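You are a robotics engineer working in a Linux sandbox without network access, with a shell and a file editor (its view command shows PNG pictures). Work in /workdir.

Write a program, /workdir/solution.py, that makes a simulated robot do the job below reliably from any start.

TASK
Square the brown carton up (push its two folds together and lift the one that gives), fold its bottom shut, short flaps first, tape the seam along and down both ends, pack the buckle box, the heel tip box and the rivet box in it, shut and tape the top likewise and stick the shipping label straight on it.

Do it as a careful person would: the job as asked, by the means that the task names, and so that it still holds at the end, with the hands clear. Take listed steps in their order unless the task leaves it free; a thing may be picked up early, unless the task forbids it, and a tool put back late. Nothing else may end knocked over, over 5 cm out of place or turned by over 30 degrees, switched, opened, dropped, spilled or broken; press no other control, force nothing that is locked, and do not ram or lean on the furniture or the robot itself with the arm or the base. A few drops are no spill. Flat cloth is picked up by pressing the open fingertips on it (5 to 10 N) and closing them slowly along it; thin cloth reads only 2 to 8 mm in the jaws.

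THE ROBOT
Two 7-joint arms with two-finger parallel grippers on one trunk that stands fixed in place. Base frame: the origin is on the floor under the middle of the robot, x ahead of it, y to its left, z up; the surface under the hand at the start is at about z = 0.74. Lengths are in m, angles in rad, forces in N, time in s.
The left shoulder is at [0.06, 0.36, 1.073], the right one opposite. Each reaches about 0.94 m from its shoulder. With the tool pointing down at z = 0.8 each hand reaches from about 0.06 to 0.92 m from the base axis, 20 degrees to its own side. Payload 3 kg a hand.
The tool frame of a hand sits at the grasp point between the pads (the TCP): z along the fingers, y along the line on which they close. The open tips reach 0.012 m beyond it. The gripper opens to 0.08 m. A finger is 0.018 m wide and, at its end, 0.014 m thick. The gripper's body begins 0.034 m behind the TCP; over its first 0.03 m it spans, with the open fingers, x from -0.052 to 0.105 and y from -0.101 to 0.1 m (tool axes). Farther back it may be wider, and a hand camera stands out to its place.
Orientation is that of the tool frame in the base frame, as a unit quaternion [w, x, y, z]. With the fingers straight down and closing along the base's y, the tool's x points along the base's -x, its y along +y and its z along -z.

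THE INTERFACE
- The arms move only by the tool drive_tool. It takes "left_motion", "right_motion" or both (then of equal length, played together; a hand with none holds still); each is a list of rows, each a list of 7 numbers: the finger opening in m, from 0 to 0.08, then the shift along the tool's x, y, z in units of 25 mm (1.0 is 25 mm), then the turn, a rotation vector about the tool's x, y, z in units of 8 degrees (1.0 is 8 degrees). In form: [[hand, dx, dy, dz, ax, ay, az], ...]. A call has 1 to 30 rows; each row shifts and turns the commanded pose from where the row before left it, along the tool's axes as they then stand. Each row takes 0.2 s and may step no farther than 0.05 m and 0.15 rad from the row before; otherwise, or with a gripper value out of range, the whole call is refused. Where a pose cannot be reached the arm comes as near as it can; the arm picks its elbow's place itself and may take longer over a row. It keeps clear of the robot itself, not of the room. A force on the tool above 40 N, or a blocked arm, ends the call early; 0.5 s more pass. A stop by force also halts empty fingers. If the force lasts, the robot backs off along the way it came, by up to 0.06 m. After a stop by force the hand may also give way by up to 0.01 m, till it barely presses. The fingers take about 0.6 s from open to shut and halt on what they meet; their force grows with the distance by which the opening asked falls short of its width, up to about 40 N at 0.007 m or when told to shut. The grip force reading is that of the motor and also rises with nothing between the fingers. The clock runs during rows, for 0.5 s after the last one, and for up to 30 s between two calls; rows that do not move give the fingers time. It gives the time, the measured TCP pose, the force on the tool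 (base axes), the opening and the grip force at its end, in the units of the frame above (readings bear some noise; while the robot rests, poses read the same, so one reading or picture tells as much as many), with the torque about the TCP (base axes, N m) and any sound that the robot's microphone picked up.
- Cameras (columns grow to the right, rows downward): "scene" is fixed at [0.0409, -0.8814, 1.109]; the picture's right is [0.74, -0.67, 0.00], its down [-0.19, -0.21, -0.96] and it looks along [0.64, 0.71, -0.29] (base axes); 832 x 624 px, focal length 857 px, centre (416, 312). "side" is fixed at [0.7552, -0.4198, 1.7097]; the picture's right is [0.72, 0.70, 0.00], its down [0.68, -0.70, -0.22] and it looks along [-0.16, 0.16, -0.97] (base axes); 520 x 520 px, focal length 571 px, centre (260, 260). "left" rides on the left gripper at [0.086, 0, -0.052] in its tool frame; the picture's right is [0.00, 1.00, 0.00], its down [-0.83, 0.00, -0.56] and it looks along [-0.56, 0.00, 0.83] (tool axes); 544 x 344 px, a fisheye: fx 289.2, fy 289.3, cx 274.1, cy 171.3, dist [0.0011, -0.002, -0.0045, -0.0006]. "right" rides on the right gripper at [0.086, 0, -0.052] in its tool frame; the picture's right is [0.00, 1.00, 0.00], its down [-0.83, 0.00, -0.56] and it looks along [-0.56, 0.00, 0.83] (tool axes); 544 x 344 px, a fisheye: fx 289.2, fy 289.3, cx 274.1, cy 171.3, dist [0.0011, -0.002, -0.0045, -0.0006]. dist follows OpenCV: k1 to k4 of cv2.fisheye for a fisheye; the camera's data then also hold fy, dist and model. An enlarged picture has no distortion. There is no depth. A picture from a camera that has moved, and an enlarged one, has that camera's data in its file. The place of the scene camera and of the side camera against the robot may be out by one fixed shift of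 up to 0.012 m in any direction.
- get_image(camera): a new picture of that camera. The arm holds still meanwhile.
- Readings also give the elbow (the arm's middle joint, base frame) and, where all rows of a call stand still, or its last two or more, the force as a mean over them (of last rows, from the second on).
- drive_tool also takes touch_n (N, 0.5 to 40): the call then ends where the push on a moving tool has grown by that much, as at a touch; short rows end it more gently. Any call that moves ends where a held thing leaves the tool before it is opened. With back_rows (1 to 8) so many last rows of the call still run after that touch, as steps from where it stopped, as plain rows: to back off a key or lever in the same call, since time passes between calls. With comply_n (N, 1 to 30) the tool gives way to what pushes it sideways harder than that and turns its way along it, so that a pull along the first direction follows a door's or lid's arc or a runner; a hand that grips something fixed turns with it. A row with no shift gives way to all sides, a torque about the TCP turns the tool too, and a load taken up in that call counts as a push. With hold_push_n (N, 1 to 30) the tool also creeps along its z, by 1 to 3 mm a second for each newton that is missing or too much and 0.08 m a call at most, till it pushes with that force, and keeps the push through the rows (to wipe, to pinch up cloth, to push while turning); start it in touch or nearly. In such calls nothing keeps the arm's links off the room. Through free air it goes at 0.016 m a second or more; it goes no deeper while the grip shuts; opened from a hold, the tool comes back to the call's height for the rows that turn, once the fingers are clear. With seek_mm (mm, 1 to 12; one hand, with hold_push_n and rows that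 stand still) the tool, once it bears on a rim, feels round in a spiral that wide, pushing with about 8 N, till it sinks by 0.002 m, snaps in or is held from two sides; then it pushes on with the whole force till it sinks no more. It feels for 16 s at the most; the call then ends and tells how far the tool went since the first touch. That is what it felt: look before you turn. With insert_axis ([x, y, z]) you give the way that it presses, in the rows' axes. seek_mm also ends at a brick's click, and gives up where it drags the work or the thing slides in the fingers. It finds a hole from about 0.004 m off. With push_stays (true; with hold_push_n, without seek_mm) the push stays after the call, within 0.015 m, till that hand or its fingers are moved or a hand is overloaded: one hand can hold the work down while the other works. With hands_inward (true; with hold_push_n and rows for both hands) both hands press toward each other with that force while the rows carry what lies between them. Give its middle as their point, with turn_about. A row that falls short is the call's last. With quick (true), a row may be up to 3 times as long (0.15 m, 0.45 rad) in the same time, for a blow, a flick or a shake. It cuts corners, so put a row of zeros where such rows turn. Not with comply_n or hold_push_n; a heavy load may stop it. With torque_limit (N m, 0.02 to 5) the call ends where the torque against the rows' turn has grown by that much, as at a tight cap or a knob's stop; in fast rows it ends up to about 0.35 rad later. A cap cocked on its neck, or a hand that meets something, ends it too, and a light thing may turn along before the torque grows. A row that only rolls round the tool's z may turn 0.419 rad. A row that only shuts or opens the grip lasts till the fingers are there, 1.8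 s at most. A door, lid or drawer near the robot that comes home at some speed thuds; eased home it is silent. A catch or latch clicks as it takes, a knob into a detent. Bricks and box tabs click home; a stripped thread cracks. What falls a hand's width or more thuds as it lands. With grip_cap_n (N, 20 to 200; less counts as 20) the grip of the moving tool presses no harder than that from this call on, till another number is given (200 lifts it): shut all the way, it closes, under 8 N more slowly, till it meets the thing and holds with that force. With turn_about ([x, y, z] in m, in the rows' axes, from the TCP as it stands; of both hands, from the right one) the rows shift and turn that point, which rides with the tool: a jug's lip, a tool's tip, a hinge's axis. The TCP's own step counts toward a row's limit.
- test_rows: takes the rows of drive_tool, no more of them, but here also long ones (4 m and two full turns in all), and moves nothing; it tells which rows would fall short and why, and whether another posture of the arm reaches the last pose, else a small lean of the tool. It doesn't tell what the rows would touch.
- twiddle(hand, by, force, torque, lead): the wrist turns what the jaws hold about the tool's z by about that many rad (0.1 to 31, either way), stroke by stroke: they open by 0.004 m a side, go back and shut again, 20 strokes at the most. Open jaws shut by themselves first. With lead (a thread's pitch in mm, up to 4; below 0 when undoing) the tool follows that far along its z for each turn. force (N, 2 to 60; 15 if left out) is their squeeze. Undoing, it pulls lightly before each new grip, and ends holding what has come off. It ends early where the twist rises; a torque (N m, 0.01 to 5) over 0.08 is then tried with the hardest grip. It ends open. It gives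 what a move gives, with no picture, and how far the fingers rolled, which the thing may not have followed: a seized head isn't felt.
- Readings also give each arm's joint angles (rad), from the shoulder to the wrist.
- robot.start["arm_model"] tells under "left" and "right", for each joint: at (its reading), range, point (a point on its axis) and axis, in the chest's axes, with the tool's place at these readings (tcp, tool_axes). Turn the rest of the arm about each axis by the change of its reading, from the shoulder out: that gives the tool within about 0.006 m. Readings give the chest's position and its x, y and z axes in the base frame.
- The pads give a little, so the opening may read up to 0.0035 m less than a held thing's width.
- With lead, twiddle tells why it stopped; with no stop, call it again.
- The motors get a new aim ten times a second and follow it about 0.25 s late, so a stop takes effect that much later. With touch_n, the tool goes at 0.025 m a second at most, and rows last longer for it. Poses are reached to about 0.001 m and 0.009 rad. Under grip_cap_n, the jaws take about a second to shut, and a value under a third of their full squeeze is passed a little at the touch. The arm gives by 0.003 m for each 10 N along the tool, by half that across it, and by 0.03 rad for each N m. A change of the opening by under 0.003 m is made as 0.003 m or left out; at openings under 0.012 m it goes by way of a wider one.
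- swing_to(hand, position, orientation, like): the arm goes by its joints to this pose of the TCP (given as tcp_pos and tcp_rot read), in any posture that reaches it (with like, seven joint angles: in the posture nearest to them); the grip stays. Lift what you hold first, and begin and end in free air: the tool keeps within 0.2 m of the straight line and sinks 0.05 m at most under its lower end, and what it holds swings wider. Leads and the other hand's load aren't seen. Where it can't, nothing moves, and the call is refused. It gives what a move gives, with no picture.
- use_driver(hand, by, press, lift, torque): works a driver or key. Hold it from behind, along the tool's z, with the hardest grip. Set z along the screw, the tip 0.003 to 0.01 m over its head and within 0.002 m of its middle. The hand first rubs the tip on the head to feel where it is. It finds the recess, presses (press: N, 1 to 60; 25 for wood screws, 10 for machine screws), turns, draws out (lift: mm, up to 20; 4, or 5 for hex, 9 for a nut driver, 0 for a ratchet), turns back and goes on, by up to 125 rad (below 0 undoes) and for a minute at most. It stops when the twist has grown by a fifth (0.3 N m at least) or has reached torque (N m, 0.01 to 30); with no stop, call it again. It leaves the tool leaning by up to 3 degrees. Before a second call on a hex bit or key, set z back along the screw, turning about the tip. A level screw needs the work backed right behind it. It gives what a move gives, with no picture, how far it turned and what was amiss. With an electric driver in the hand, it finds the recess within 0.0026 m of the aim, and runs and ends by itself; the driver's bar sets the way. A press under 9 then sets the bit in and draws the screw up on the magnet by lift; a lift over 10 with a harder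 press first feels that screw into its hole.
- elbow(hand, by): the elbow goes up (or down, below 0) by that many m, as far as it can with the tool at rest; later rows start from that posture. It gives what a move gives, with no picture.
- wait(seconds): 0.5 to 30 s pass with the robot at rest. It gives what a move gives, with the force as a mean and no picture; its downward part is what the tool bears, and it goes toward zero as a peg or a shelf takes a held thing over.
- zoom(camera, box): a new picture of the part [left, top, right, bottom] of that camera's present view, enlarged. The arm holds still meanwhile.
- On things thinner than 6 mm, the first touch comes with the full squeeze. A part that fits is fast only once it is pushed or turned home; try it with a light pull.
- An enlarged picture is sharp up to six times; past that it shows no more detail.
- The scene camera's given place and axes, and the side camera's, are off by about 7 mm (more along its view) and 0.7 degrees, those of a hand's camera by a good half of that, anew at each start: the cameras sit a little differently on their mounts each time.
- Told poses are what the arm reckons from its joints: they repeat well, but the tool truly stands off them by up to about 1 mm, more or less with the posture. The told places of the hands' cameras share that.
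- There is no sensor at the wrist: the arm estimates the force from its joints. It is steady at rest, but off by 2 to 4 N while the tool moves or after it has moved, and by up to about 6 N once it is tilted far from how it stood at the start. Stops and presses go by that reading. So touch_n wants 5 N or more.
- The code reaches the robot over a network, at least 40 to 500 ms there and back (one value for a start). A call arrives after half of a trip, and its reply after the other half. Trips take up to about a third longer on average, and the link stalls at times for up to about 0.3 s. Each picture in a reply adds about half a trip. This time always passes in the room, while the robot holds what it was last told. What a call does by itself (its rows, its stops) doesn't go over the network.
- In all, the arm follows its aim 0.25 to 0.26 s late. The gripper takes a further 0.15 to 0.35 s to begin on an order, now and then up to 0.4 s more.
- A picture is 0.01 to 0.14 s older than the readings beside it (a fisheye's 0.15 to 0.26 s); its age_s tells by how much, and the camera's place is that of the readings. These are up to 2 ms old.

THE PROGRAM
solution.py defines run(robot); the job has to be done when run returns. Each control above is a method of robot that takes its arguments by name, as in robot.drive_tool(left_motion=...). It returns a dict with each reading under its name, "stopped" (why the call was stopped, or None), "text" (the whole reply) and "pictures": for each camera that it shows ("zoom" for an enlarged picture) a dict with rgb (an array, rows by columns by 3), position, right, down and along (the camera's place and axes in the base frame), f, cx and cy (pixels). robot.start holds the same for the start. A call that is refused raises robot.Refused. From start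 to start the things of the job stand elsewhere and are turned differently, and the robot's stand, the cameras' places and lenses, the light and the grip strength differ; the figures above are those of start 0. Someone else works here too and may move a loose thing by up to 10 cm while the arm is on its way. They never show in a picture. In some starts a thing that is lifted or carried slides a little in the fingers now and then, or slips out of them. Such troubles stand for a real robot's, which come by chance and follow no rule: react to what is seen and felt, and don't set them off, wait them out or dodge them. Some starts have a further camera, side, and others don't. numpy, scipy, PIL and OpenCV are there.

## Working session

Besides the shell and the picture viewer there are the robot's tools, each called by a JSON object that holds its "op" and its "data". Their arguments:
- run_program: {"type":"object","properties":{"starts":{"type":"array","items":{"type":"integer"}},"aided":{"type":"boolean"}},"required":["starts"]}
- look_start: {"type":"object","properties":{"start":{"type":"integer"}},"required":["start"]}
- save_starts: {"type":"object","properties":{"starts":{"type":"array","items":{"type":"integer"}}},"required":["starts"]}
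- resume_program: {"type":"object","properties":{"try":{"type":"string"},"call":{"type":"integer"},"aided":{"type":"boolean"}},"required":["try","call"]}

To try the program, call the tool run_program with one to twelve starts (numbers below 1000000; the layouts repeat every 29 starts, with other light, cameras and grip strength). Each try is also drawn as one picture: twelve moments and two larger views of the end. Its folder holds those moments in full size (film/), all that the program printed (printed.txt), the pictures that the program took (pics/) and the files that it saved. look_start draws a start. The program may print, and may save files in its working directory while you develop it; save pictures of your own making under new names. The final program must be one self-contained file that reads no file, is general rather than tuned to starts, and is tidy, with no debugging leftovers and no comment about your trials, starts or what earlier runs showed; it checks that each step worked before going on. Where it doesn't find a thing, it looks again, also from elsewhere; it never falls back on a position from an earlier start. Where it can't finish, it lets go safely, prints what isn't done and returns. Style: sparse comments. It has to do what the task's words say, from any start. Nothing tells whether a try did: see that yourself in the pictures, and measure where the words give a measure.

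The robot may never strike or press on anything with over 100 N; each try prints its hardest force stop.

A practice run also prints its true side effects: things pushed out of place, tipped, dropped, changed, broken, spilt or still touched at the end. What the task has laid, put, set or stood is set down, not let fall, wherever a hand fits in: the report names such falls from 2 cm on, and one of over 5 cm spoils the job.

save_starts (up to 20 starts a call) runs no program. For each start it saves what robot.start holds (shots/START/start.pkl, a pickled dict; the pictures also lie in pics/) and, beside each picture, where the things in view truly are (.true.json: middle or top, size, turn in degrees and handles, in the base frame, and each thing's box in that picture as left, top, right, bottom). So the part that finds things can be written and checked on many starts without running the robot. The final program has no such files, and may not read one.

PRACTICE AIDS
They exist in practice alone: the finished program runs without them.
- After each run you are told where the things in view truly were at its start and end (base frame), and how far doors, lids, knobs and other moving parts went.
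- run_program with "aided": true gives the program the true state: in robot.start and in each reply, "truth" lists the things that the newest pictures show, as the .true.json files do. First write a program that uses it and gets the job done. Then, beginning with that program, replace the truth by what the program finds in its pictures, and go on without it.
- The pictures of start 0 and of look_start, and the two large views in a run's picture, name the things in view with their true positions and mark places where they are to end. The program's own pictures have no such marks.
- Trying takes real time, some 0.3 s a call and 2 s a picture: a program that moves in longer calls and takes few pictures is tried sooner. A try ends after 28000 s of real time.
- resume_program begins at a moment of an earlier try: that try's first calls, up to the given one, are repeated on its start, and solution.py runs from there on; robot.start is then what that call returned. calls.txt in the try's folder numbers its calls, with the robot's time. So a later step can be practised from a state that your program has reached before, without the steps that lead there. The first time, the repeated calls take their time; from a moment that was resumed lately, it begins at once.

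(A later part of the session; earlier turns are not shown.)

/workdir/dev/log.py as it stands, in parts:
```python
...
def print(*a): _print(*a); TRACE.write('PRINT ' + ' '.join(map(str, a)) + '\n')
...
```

```bash
cd /workdir && grep -n "slipped out\|fell short" solution.py; ls runs/094_start138; ls runs/094_start138/pics | wc -l; head -c 1500 runs/094_start138/calls.txt
```

```text
213:                raise Slipped('a held thing slipped out')
217:            raise Short('an arm fell short')
calls.txt
film
film.png
pics
printed.txt
solution.py
202
1 2.0 s drive_tool
2 2.4 s get_image
3 3.1 s get_image
4 5.5 s drive_tool
5 6.0 s get_image
6 6.7 s get_image
7 12.1 s drive_tool
8 12.6 s get_image
9 13.2 s get_image
10 16.8 s drive_tool
11 17.3 s get_image
12 19.8 s drive_tool
13 20.2 s get_image
14 22.0 s drive_tool
15 24.1 s drive_tool
16 26.0 s drive_tool
17 27.2 s drive_tool
18 28.9 s drive_tool
19 30.5 s drive_tool
20 32.4 s drive_tool
21 34.0 s drive_tool
22 35.9 s drive_tool
23 39.0 s drive_tool
24 39.5 s get_image
25 40.1 s get_image
26 43.4 s drive_tool
27 46.9 s drive_tool
28 51.7 s drive_tool
29 53.4 s drive_tool
30 56.1 s drive_tool
31 56.5 s get_image
32 57.2 s get_image
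33 59.8 s drive_tool
34 60.2 s get_image
35 60.9 s get_image
36 63.0 s drive_tool
37 65.6 s swing_to
38 69.1 s drive_tool
39 69.6 s get_image
40 70.2 s get_image
41 72.0 s elbow
42 73.8 s elbow
43 76.3 s drive_tool
44 76.7 s get_image
45 77.4 s get_image
46 85.7 s drive_tool
47 92.0 s drive_tool
48 98.1 s drive_tool
49 99.3 s drive_tool
50 102.0 s drive_tool
51 105.8 s drive_tool
52 114.7 s wait
53 120.3 s drive_tool
54 121.6 s drive_tool
55 126.8 s drive_tool
56 127.2 s get_image
57 127.8 s get_image
58 129.7 s elbow
59 131.3 s drive_tool
60 135.2 s swing_to
61 137.8 s drive_tool
62 138.2 s get_image
63 138.9 s get_image
64 141.3 s elbow
65 144.4 s drive_tool
66 148.9 s drive_tool
67 150.0 s drive_tool
68 152.2 s drive_tool
69 155.2 s drive_tool
70 155.7 s get_image
71 156.4 s get_image
72 161.7 s drive_tool
73 166.3 s drive_tool
74 167.8 s d
```

```bash
cd /workdir && sed -n 185,235p solution.py; grep -n "except\|Trying again" solution.py
```

```text
            for h, plan in plans.items():
                last = rows[h][-1]
                goal = plan[k] if k < len(plan) else Pose()
                legs[h] = self.leg(h, last, Pose(*(a if b is None else b for a, b in zip(last, goal))))
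            count = max(n for _, n in legs.values())
            for h, (way, _) in legs.items():
                rows[h] += [way((i + 1) / count) for i in range(count)]
        for first in range(0, len(rows[h]) - 1, 30):
            stopped = self.play({h: poses[first:first + 31] for h, poses in rows.items()}, options)
            if stopped:
                return stopped
        return None

    def play(self, rows, options):
        motion = {}
        for h, poses in rows.items():
            motion[h + '_motion'] = [
                [float(b.w), *(a.R.T @ (b.p - a.p) / 0.025).tolist(), *(rotvec(a.R.T @ b.R) / np.radians(8)).tolist()]
                for a, b in zip(poses, poses[1:])]
        try:
            self.reply = self.robot.drive_tool(**motion, **options)
        except self.robot.Refused as refusal:
            raise Trouble(f'a move was refused ({refusal})') from None
        stopped = self.reply['stopped']
        self.aim.update({h: poses[-1] for h, poses in rows.items()})
        if stopped:
            self.realign(SIDE, 0, 0)
            if 'left the tool' in stopped:
                raise Slipped('a held thing slipped out')
            if 'touch_n' not in options:
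                raise Trouble('an arm was blocked')
        elif self.realign(rows, 0.022, 0.12):
            raise Short('an arm fell short')
        return stopped

    def realign(self, hands, distance, angle):
        """Rows are relative, so a hand that is too far off its aim takes its measured pose for it. Tells if any did."""
        off = [h for h in hands
               if np.linalg.norm(self.lag(h)) >= distance or angle_between(self.pose(h)[1], self.aim[h].R) >= angle]
        self.aim.update({h: Pose(*self.pose(h), self.aim[h].w) for h in off})
        return bool(off)

    def one(self, hand, *way, **options):
        return self.move(**{hand: way}, **options)

    def both(self, way_of, **options):
        return self.move(**{hand: way_of(hand) for hand in SIDE}, **options)

    def shifted(self, hand, by, **more):
        return Pose(self.aim[hand].p + by, **more)

206:        except self.robot.Refused as refusal:
1230:        except Trouble as trouble:
1231:            print('Trying again:', trouble)
1425:            except Trouble as trouble:
1426:                print('Trying again:', trouble)
1856:    except Exception as trouble:
```

```bash
cd /workdir && python3 - <<'E'
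def seq(s):
    return [l.split() for l in open(f'runs/094_start{s}/calls.txt')]
import difflib
a=seq(138); b=seq(139)
A=[x[3] for x in a]; B=[x[3] for x in b]
print(len(A),len(B))
for tag,i1,i2,j1,j2 in difflib.SequenceMatcher(None,B,A,autojunk=False).get_opcodes():
    if tag!='equal': print(tag,i1,i2,j1,j2,a[min(j1,len(a)-1)][1])
E
ls runs/094_start138/pics | grep png | tr '\n' ' '
```

```text
439 428
insert 36 36 36 38 65.6
insert 38 38 40 41 72.0
delete 42 43 45 45 85.7
insert 55 55 57 60 129.7
insert 58 58 63 64 141.3
delete 175 182 181 181 441.0
insert 190 190 189 190 457.9
replace 208 209 208 230 510.0
insert 235 235 256 259 598.8
replace 257 279 281 282 652.1
delete 326 327 329 329 775.4
insert 385 385 387 396 922.1
000_left.png 000_right.png 000_scene.png 000_side.png 002_left.png 003_right.png 006_left.png 007_right.png 010_left.png 011_right.png 013_right.png 016_right.png 030_left.png 031_right.png 039_left.png 040_right.png 043_left.png 044_right.png 050_left.png 051_right.png 056_left.png 057_right.png 074_left.png 075_right.png 082_left.png 083_right.png 091_left.png 092_right.png 106_left.png 107_right.png 109_left.png 110_right.png 119_left.png 120_right.png 132_left.png 133_right.png 154_left.png 155_right.png 157_left.png 158_right.png 163_right.png 165_right.png 220_left.png 221_right.png 224_left.png 225_right.png 227_left.png 228_right.png 236_left.png 237_right.png 248_left.png 249_right.png 251_left.png 252_right.png 255_right.png 258_right.png 261_right.png 269_right.png 274_left.png 275_right.png 280_right.png 283_right.png 285_right.png 294_right.png 299_left.png 300_right.png 306_right.png 310_right.png 312_right.png 320_right.png 325_left.png 326_right.png 331_right.png 333_left.png 334_right.png 342_left.png 343_right.png 353_left.png 354_right.png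 374_left.png 375_right.png 377_left.png 378_right.png 382_right.png 384_right.png 441_right.png 443_right.png 445_right.png 447_right.png 449_left.png 450_right.png 452_left.png 453_right.png 456_left.png 463_right.png 481_left.png 482_right.png 487_right.png 489_right.png 491_right.png 493_right.png 
```

```bash
cd /workdir && sed -n 1215,1240p solution.py; sed -n 1395,1440p solution.py; echo; sed -n 120,262p runs/094_start138/calls.txt | awk '{printf "%s:%s:%s  ",$1,$2,substr($4,1,5)}'; echo; echo; sed -n 120,245p runs/094_start139/calls.txt | awk '{printf "%s:%s:%s  ",$1,$2,substr($4,1,5)}'
```

```text
            grip = end + nose * 0.055
            cramped = grip[0] > self.edge + 0.35 or room(grip[None, :2], self.place, (LONG, SHORT)) < 0.12
            if hub_up and off < 1:
                return
            if cramped and tries % 3 < 2:
                self.attempt(self.drag_gun, end, nose)
            else:
                self.attempt(self.flip_gun if off < 3 and not hub_up else self.fetch_gun, end, nose)
        if home is not None:
            raise Trouble('the tape gun is not back in its place')

    def attempt(self, step, *arguments):
        """Runs a step whose outcome is looked at next, letting go if it goes wrong. Tells if it ran through."""
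        try:
            step(*arguments)
        except Trouble as trouble:
            print('Trying again:', trouble)
            self.let_go()
            if isinstance(trouble, Short):
                self.unwind(*SIDE)
            return False
        return True

    def let_go(self):
        """Puts the gun back, sets down whatever else is held, opens the fingers and lifts the hands clear."""
        arms = self.arms
        arms.wait(8)
        arms.one('right', *(at_fold(a, -0.004) for a in (120, 105, 90, 75)))
        arms.one('right', arms.shifted('right', Z * 0.05 + right * 0.03))

    def release_folds(self):
        """Lets the carton spring back before the hands rise, or they would carry it along."""
        arms, right = self.arms, heading(self.place[2])
        arms.move(left=arms.shifted('left', Z * 0.002 - right * 0.003),
                  right=arms.shifted('right', right * 0.06 + Z * 0.01, step=0.006))
        arms.one('right', arms.shifted('right', right * 0.03 + Z * 0.1))
        self.let_go()

    def square_up(self):
        goal = self.spot(FLAT[1] + 0.012, FLAT[0] + 0.047, 0.02, self.level_reach() - 0.01) - 90 * Z
        opening = self.find_tube(0)
        calibrated = False
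        for _ in range(8):
            if opening > 80:
                return
            if opening < 12:
                self.lay_flat_ready(goal)
                if not calibrated:
                    self.calibrate_eyes()
                    calibrated = True
            elif self.place[1] < goal[1] - 0.04:
                self.attempt(self.push_tube, goal[1] - self.place[1], opening)
                opening = self.find_tube(opening)
                continue
            try:
                self.open_tube(2 if opening < 12 else opening)
            except Trouble as trouble:
                print('Trying again:', trouble)
                self.release_folds()
            opening = self.find_tube(90)
        raise Trouble('the carton would not open')

    # ---- turning the carton

    def push_tube(self, by, opening):
        arms, right = self.arms, heading(self.place[2])
        wall = at(self.place, TABLE + 2 * SHORT * sin(opening) - 0.015)
        beside = edge_on(wall + right * (LONG + BOARD + SHORT * abs(cos(opening)) + 0.025), right, 10, 0.06)
        arms.move(left=self.parked('left'), right=beside._replace(p=beside.p + Z * 0.1))
        arms.one('right', beside, Pose(beside.p - right * (by + 0.025), step=0.012))
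        arms.one('right', arms.shifted('right', right * 0.02))
        self.place[:2] -= right[:2] * by

120:289.6:drive  121:291.2:drive  122:297.7:drive  123:298.2:get_i  124:298.9:get_i  125:300.9:drive  126:301.4:get_i  127:302.1:get_i  128:305.7:drive  129:309.6:drive  130:312.5:drive  131:312.9:get_i  132:315.4:drive  133:315.9:get_i  134:317.7:drive  135:319.9:drive  136:321.8:drive  137:322.9:drive  138:324.7:drive  139:325.8:drive  140:332.7:drive  141:336.5:drive  142:340.2:drive  143:342.2:drive  144:344.1:drive  145:345.9:drive  146:347.6:drive  147:349.3:drive  148:354.1:drive  149:357.0:drive  150:358.7:drive  151:360.6:drive  152:362.4:drive  153:364.1:drive  154:365.8:drive  155:367.6:drive  156:369.5:drive  157:372.0:drive  158:378.9:drive  159:385.9:drive  160:388.4:drive  161:391.5:drive  162:392.6:drive  163:393.8:drive  164:394.9:drive  165:400.0:drive  166:401.8:drive  167:403.7:drive  168:405.5:drive  169:407.2:drive  170:410.6:drive  171:413.6:drive  172:417.1:drive  173:420.5:drive  174:422.8:drive  175:425.1:drive  176:430.1:drive  177:432.0:drive  178:433.6:drive  179:435.5:drive  180:437.0:drive  181:440.6:drive  182:441.0:get_i  183:441.7:get_i  184:445.1:drive  185:445.6:get_i  186:446.2:get_i  187:449.4:drive  188:449.9:get_i  189:450.5:get_i  190:457.9:drive  191:459.1:drive  192:460.2:drive  193:467.3:drive  194:472.1:drive  195:477.1:drive  196:477.5:get_i  197:478.1:get_i  198:483.9:drive  199:488.4:drive  200:490.2:drive  201:491.3:drive  202:498.1:drive  203:499.8:drive  204:501.3:drive  205:502.8:drive  206:505.9:drive  207:506.4:get_i  208:507.0:get_i  209:510.0:drive  210:510.4:get_i  211:511.1:get_i  212:513.6:drive  213:517.0:drive  214:517.4:get_i  215:520.2:drive  216:522.9:drive  217:523.3:get_i  218:526.2:drive  219:526.6:get_i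  220:528.4:drive  221:530.5:drive  222:532.9:drive  223:534.0:drive  224:535.7:drive  225:537.9:drive  226:540.9:drive  227:541.4:get_i  228:544.2:drive  229:546.1:drive  230:547.6:drive  231:551.5:drive  232:552.0:get_i  233:552.6:get_i  234:554.2:elbow  235:557.2:drive  236:560.5:drive  237:560.9:get_i  238:563.7:drive  239:566.5:drive  240:566.9:get_i  241:569.7:drive  242:570.2:get_i  243:572.0:drive  244:574.2:drive  245:576.7:drive  246:577.9:drive  247:579.6:drive  248:581.7:drive  249:584.9:drive  250:585.3:get_i  251:588.0:drive  252:589.6:drive  253:591.1:drive  254:595.8:drive  255:596.2:get_i  256:596.9:get_i  257:598.8:elbow  258:600.5:drive  259:605.5:swing  260:607.2:drive  261:610.5:drive  262:611.0:get_i  

120:271.3:get_i  121:271.8:get_i  122:275.0:drive  123:278.8:drive  124:281.7:drive  125:282.0:get_i  126:284.7:drive  127:285.0:get_i  128:286.7:drive  129:288.7:drive  130:290.5:drive  131:291.6:drive  132:293.2:drive  133:294.3:drive  134:295.3:drive  135:302.2:drive  136:306.2:drive  137:309.9:drive  138:311.6:drive  139:313.4:drive  140:315.2:drive  141:316.8:drive  142:318.4:drive  143:320.1:drive  144:321.7:drive  145:326.2:drive  146:329.1:drive  147:330.7:drive  148:332.5:drive  149:334.1:drive  150:335.8:drive  151:337.4:drive  152:339.1:drive  153:340.8:drive  154:342.4:drive  155:344.0:drive  156:345.8:drive  157:348.3:drive  158:355.1:drive  159:361.9:drive  160:363.9:drive  161:367.0:drive  162:368.0:drive  163:369.1:drive  164:370.1:drive  165:374.7:drive  166:376.4:drive  167:378.2:drive  168:379.9:drive  169:381.6:drive  170:383.2:drive  171:386.4:drive  172:390.1:drive  173:393.5:drive  174:396.8:drive  175:399.1:drive  176:401.4:drive  177:407.4:drive  178:409.3:drive  179:410.7:drive  180:412.5:drive  181:413.8:drive  182:417.3:drive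  183:417.6:get_i  184:418.2:get_i  185:421.4:drive  186:421.7:get_i  187:422.2:get_i  188:425.3:drive  189:425.7:get_i  190:426.2:get_i  191:433.5:drive  192:434.5:drive  193:441.3:drive  194:446.0:drive  195:450.8:drive  196:451.2:get_i  197:451.7:get_i  198:458.2:drive  199:462.6:drive  200:464.9:drive  201:465.9:drive  202:472.5:drive  203:474.2:drive  204:475.6:drive  205:477.1:drive  206:480.3:drive  207:480.6:get_i  208:481.1:get_i  209:483.2:elbow  210:486.6:drive  211:486.9:get_i  212:487.4:get_i  213:489.0:elbow  214:491.3:drive  215:494.6:drive  216:494.9:get_i  217:498.2:drive  218:500.8:drive  219:501.1:get_i  220:505.4:drive  221:505.7:get_i  222:507.4:drive  223:509.4:drive  224:512.9:drive  225:514.0:drive  226:515.6:drive  227:517.6:drive  228:521.7:drive  229:522.0:get_i  230:524.6:drive  231:526.3:drive  232:527.7:drive  233:531.9:drive  234:532.3:get_i  235:532.8:get_i  236:535.5:drive  237:538.7:drive  238:539.1:get_i  239:541.7:drive  240:544.4:drive  241:544.7:get_i  242:549.1:drive  243:549.5:get_i  244:551.2:drive  245:553.2:drive  
```

```bash
cd /workdir && python3 - <<'E'
from PIL import Image, ImageDraw
import glob,os
fs=sorted(glob.glob('runs/094_start138/pics/*.png'))
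sel=[f for f in fs if 150<=int(os.path.basename(f)[:3])<=345 and 'right' in f]
print(len(sel))
W,H=326,206
cols=5
rows=(len(sel)+cols-1)//cols
im=Image.new('RGB',(cols*W,rows*H))
for i,f in enumerate(sel):
    t=Image.open(f).convert('RGB').resize((W,H))
    ImageDraw.Draw(t).text((3,3),os.path.basename(f),fill=(255,255,0))
    im.paste(t,((i%cols)*W,(i//cols)*H))
im.save('pics/slip138.png')
E
```

```text
28
```

View /workdir/pics/slip138.png

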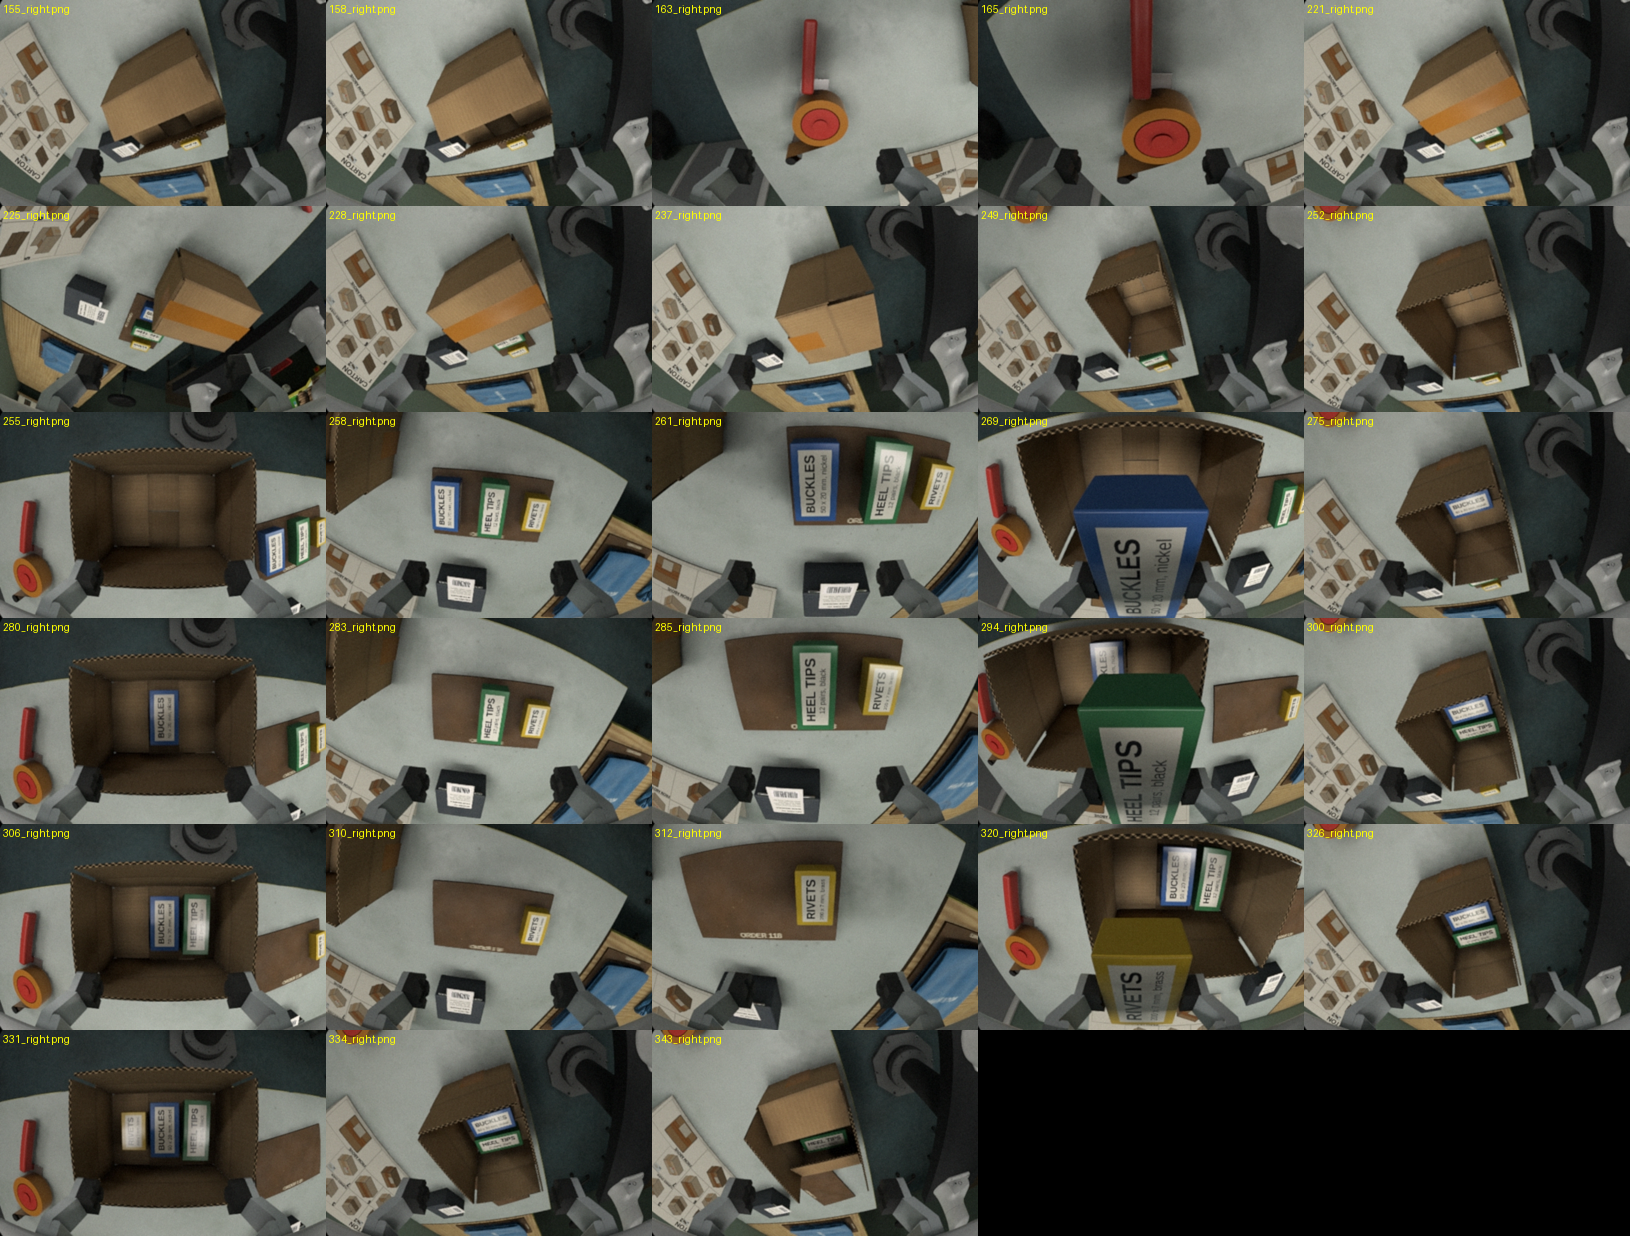

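```bash
cd /workdir && grep -n "attempt(" solution.py; sed -n 262,345p runs/094_start138/calls.txt | awk '{printf "%s:%s:%s  ",$1,$2,substr($4,1,5)}'; echo; grep -n "def pack" -A75 solution.py | head -150
```

```text
1220:                self.attempt(self.drag_gun, end, nose)
1222:                self.attempt(self.flip_gun if off < 3 and not hub_up else self.fetch_gun, end, nose)
1226:    def attempt(self, step, *arguments):
1327:            if not self.attempt(self.make_room, goal):
1332:                self.attempt(self.drag_flat, goal)
1420:                self.attempt(self.push_tube, goal[1] - self.place[1], opening)
1475:            self.attempt(self.lift_tube)
1524:                self.attempt(self.tip_onto_end, self.find_carton())
1526:                self.attempt(self.stand_upright)
1652:                self.attempt(step, box)
1654:                self.attempt(self.turn_carton, box, goal)
1699:            if done < 6 and not self.attempt(self.tape_once, box):
1752:                self.attempt(self.put_in, name, offset)
1819:            self.attempt(self.move_label, place)
262:611.0:get_i  263:614.5:drive  264:617.3:drive  265:617.7:get_i  266:620.6:drive  267:621.0:get_i  268:622.9:drive  269:625.0:drive  270:627.4:drive  271:628.5:drive  272:630.2:drive  273:632.6:drive  274:636.9:drive  275:637.4:get_i  276:640.1:drive  277:641.7:drive  278:644.0:drive  279:648.7:drive  280:649.1:get_i  281:649.8:get_i  282:652.1:elbow  283:655.0:drive  284:658.3:drive  285:658.8:get_i  286:663.1:drive  287:663.5:get_i  288:664.2:get_i  289:668.2:drive  290:675.1:drive  291:684.1:wait  292:687.2:drive  293:689.0:drive  294:692.5:drive  295:692.9:get_i  296:693.6:get_i  297:696.7:drive  298:698.7:drive  299:700.4:drive  300:701.6:drive  301:706.0:drive  302:707.5:drive  303:709.0:drive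  304:710.1:drive  305:713.8:drive  306:714.3:get_i  307:714.9:get_i  308:720.5:drive  309:723.5:drive  310:725.2:drive  311:726.8:drive  312:727.9:drive  313:730.8:drive  314:732.9:drive  315:735.2:drive  316:742.1:drive  317:745.5:drive  318:749.5:wait  319:752.4:drive  320:754.2:drive  321:757.5:drive  322:759.5:drive  323:761.0:drive  324:766.7:drive  325:767.1:get_i  326:767.8:get_i  327:769.9:drive  328:770.4:get_i  329:771.0:get_i  330:775.4:drive  331:779.4:drive  332:782.3:drive  333:782.7:get_i  334:785.3:drive  335:785.7:get_i  336:787.6:drive  337:789.8:drive  338:792.5:drive  339:793.6:drive  340:795.4:drive  341:796.5:drive  342:803.4:drive  343:806.8:drive  344:810.5:drive  345:812.4:drive  
1747:    def pack(self):
1748-        share = self.filled()
1749-        for name, offset in zip(BOXES, (0.0, 0.056, -0.056)):
1750-            enough = share + 0.035
1751-            for _ in range(4):
1752-                self.attempt(self.put_in, name, offset)
1753-                share = self.filled()
1754-                if share > enough:
1755-                    break
1756-            else:
1757-                raise Trouble(f'the {name} could not be packed')
1758-
1759-    # ---- labelling
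1760-
1761-    def find_label(self):
1762-        shape = slab(LABEL, LABEL_LEVEL)
1763-        self.rise(0.98, 'left')
1764-        for azimuth, distance in ((0, 0.22), (-25, 0.3), (25, 0.26), (0, 0.26)):
1765-            near = self.feeder - heading(self.feeder[2]) * 0.038
1766-            views = self.look(left=view_of('left', at(near, LABEL_LEVEL), distance, near[2] + azimuth, 50))
1767-            found = locate(views, shape, paper, near, 0.04, near[2] + np.arange(-15, 16, 5), 0.005)
1768-            if found.match > 0.55:
1769-                return found.values
1770-            feeder = locate(views, slab(FEEDER, TABLE), slate, self.feeder, 0.12, range(-45, 46, 10))
1771-            if feeder.match > 0.4:
1772-                self.feeder = feeder.values
1773-        return None
1774-
1775-    def take_label(self, place):
1776-        arms, ahead = self.arms, heading(place[2])
1777-        tip = at(place, LABEL_LEVEL) - ahead * (LABEL[0] / 2 - 0.01)
1778-        arms.one('left', label_grip(tip - ahead * 0.04 + Z * 0.1, ahead, 40, 0.03),
1779-                 label_grip(tip - ahead * 0.04, ahead, 40), label_grip(tip, ahead, 40, step=0.008))
1780-        arms.pinch('left', 20)
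1781-        arms.one('left', label_grip(tip - ahead * 0.01 + Z * 0.02, ahead, 40, step=0.005),
1782-                 label_grip(tip - ahead * 0.05 + Z * 0.15, ahead, 40, step=0.015))
1783-
1784-    def lay_label(self, box):
1785-        """Lowers the label on a long flap, free end first. The upper finger pins it before the lower one leaves."""
1786-        arms, along, across = self.arms, box.along, box.across
1787-        middle = box.point(0, 0.039, TOP)
1788-        end, free = middle + along * LABEL[0] / 2, LABEL[0] - 0.011
1789-        above = first_reached('left', [Pose(middle + Z * 0.04, rot(along, -lean) @ tool(-Z, across))
1790-                                       for lean in range(0, 25, 4)])
1791-        lean = rotvec(above.R @ tool(-Z, across).T)
1792-
1793-        def held(angle, up=0.0, step=0.004):
1794-            tip = end + free * (Z * sin(angle) - along * cos(angle)) + Z * up
1795-            return label_grip(tip, along, np.interp(angle, (10, 46), (52, 40)), step=step)
1796-
1797-        def straddling(f):
1798-            R, opening = turned(lean * f) @ label_grip(end, along, 52 + 38 * f).R, 0.012 + 0.04 * f
1799-            return Pose(end - along * free + Z * 0.013 + R @ vec(0, opening / 2, -TIP), R, opening, 0.006)
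1800-
1801-        arms.one('left', held(46, 0.06, 0.025), held(46, 0.006, 0.01), held(46, -0.001, 0.002),
1802-                 *map(held, steps(46, 10, 3)))
1803-        arms.one('left', Pose(w=0.012))
1804-        arms.one('left', *map(straddling, np.linspace(0, 1, 8)))
1805-        arms.one('left', arms.shifted('left', Z * -0.012, step=0.004))
1806-        arms.bear(9, left=-Z)
1807-        arms.one('left', Pose(w=0.075), Pose(), arms.shifted('left', Z * 0.03, step=0.006))
1808-        for opening in (0.025, 0.06):
1809-            arms.one('left', above._replace(w=opening), *STILL, Pose(middle + Z * 0.0125, step=0.006))
1810-            arms.bear(9, left=-Z)
1811-            arms.one('left', above._replace(step=0.01))
1812-
1813-    def stick_label(self):
1814-        self.arms.one('right', self.parked('right'))
1815-        for _ in range(4):
1816-            place = self.find_label()
1817-            if place is None:
1818-                break
1819-            self.attempt(self.move_label, place)
1820-            box = self.find_carton()
1821-            found = locate(self.views, slab(LABEL, box.point(up=TOP)[2]), bare,
1822-                           box.point(0, 0.039), 0.04, box.yaw + np.arange(-20, 21, 5), 0.005)
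```

```bash
cd /workdir && sed -n 345,439p runs/094_start138/calls.txt | awk '{printf "%s:%s:%s  ",$1,$2,substr($4,1,5)}'; echo; echo; sed -n 342,428p runs/094_start139/calls.txt | awk '{printf "%s:%s:%s  ",$1,$2,substr($4,1,5)}'; python3 - <<'E'
from PIL import Image, ImageDraw
import glob,os
fs=sorted(glob.glob('runs/094_start138/pics/*.png'))
sel=[f for f in fs if int(os.path.basename(f)[:3])>=374]
print(len(sel))
W,H=326,206
cols=5
rows=(len(sel)+cols-1)//cols
im=Image.new('RGB',(cols*W,rows*H))
for i,f in enumerate(sel):
    t=Image.open(f).convert('RGB').resize((W,H))
    ImageDraw.Draw(t).text((3,3),os.path.basename(f),fill=(255,255,0))
    im.paste(t,((i%cols)*W,(i//cols)*H))
im.save('pics/slip138b.png')
E
```

```text
345:812.4:drive  346:814.3:drive  347:816.1:drive  348:817.8:drive  349:819.5:drive  350:821.3:drive  351:823.0:drive  352:827.6:drive  353:830.6:drive  354:832.3:drive  355:834.2:drive  356:836.0:drive  357:837.7:drive  358:839.4:drive  359:841.2:drive  360:843.7:drive  361:845.4:drive  362:847.2:drive  363:849.1:drive  364:852.3:drive  365:859.2:drive  366:866.2:drive  367:868.3:drive  368:871.5:drive  369:872.6:drive  370:873.9:drive  371:878.6:drive  372:880.4:drive  373:882.3:drive  374:884.0:drive  375:885.7:drive  376:889.0:drive  377:892.0:drive  378:895.6:drive  379:899.1:drive  380:902.2:drive  381:904.6:drive  382:910.0:drive  383:912.1:drive  384:913.6:drive  385:915.5:drive  386:916.6:drive  387:919.4:drive  388:922.1:drive  389:922.5:get_i  390:925.2:drive  391:925.7:get_i  392:928.3:drive  393:928.7:get_i  394:931.5:drive  395:931.9:get_i  396:937.1:drive  397:937.6:get_i  398:938.3:get_i  399:942.3:drive  400:942.7:get_i  401:943.4:get_i  402:946.8:drive  403:950.0:drive  404:950.5:get_i  405:956.0:drive  406:958.1:drive  407:959.2:drive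  408:963.1:drive  409:965.5:drive  410:966.0:get_i  411:973.4:drive  412:974.8:drive  413:976.8:drive  414:979.5:drive  415:981.2:drive  416:982.3:drive  417:983.5:drive  418:986.6:drive  419:989.4:drive  420:990.5:drive  421:992.2:drive  422:995.3:drive  423:996.4:drive  424:997.6:drive  425:999.3:drive  426:1000.6:drive  427:1002.6:drive  428:1003.1:get_i  429:1003.8:get_i  430:1006.3:drive  431:1009.8:drive  432:1014.7:drive  433:1015.1:get_i  434:1018.7:drive  435:1019.1:get_i  436:1021.8:drive  437:1022.3:get_i  438:1025.1:drive  439:1025.5:get_i  

342:769.8:drive  343:773.4:drive  344:775.0:drive  345:776.9:drive  346:778.5:drive  347:780.2:drive  348:781.8:drive  349:783.5:drive  350:788.1:drive  351:791.0:drive  352:792.5:drive  353:794.4:drive  354:796.0:drive  355:797.6:drive  356:799.4:drive  357:801.0:drive  358:802.7:drive  359:804.3:drive  360:806.1:drive  361:808.5:drive  362:815.4:drive  363:822.2:drive  364:824.5:drive  365:827.5:drive  366:828.5:drive  367:829.6:drive  368:834.3:drive  369:835.9:drive  370:837.7:drive  371:839.4:drive  372:841.0:drive  373:842.6:drive  374:845.8:drive  375:848.6:drive  376:852.1:drive  377:855.3:drive  378:857.5:drive  379:859.8:drive  380:865.1:drive  381:866.9:drive  382:868.3:drive  383:870.1:drive  384:871.1:drive  385:874.6:drive  386:874.9:get_i  387:875.4:get_i  388:878.6:drive  389:879.0:get_i  390:879.4:get_i  391:883.4:drive  392:886.0:drive  393:886.3:get_i  394:891.6:drive  395:894.8:drive  396:895.8:drive  397:899.8:drive  398:902.9:drive  399:903.3:get_i  400:912.1:drive  401:914.0:drive  402:916.5:drive  403:918.0:drive  404:919.0:drive  405:920.0:drive  406:923.1:drive  407:926.5:drive  408:927.5:drive  409:928.5:drive  410:930.3:drive  411:933.5:drive  412:934.5:drive  413:935.5:drive  414:937.2:drive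  415:938.4:drive  416:940.2:drive  417:940.6:get_i  418:941.1:get_i  419:943.5:drive  420:946.8:drive  421:951.8:drive  422:952.1:get_i  423:955.5:drive  424:955.8:get_i  425:958.1:drive  426:958.5:get_i  427:961.1:drive  428:961.4:get_i  22
```

View /workdir/pics/slip138b.png

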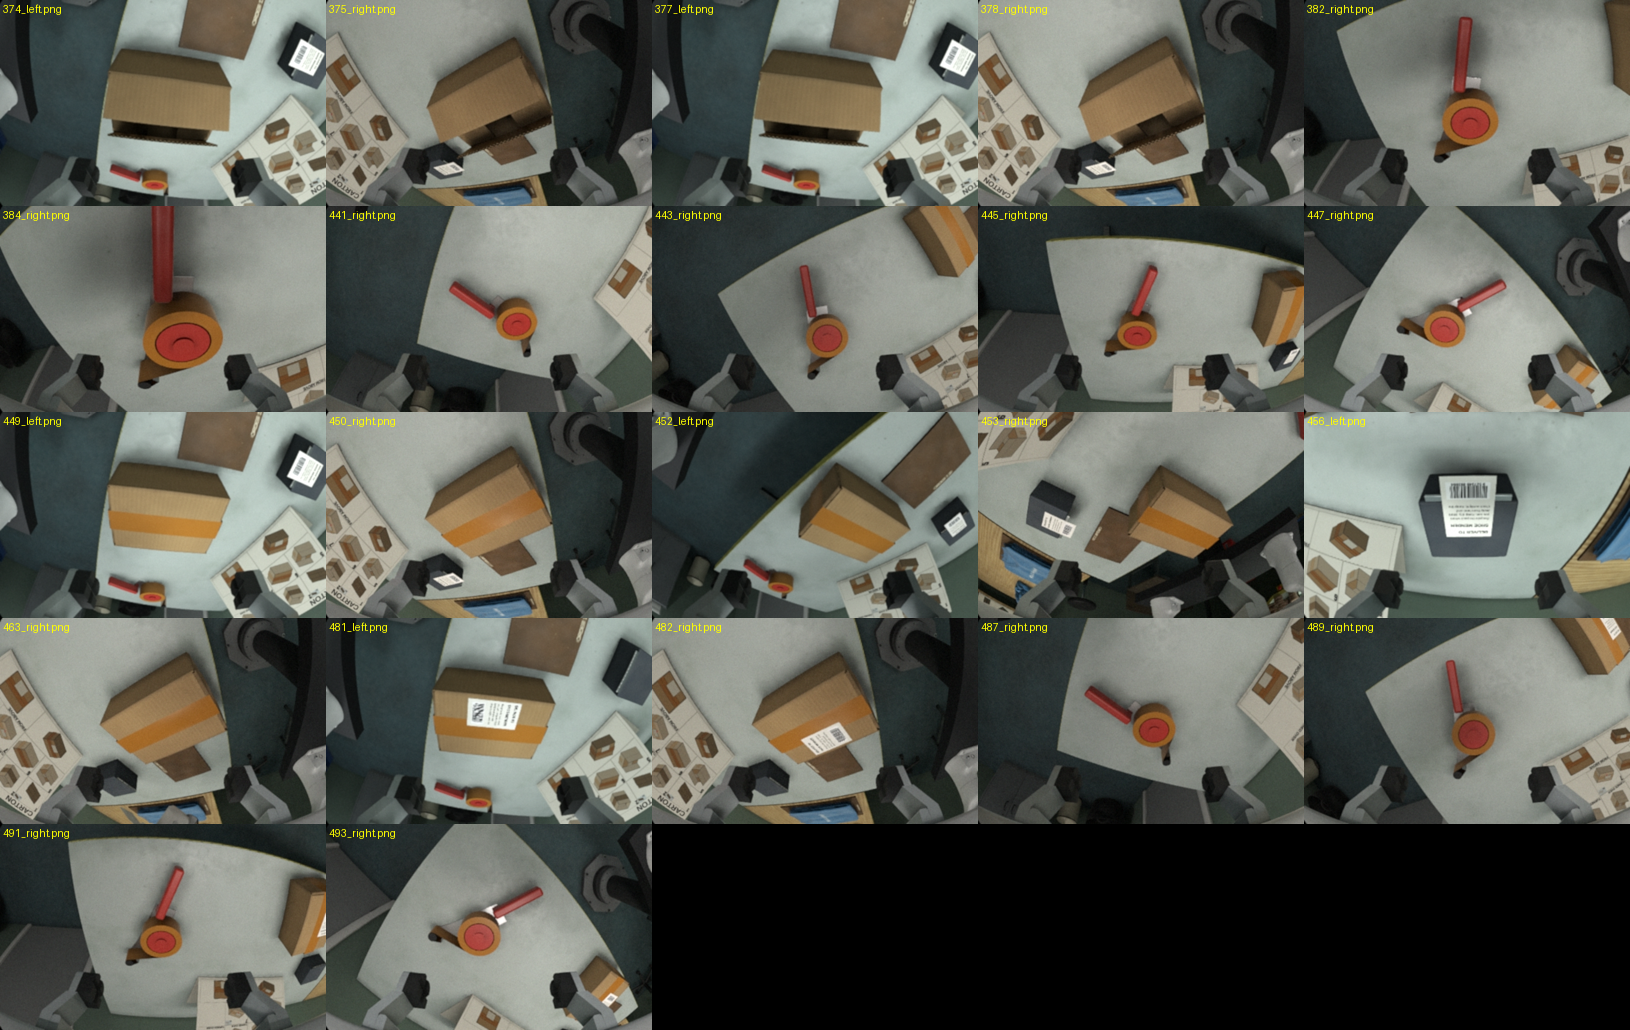

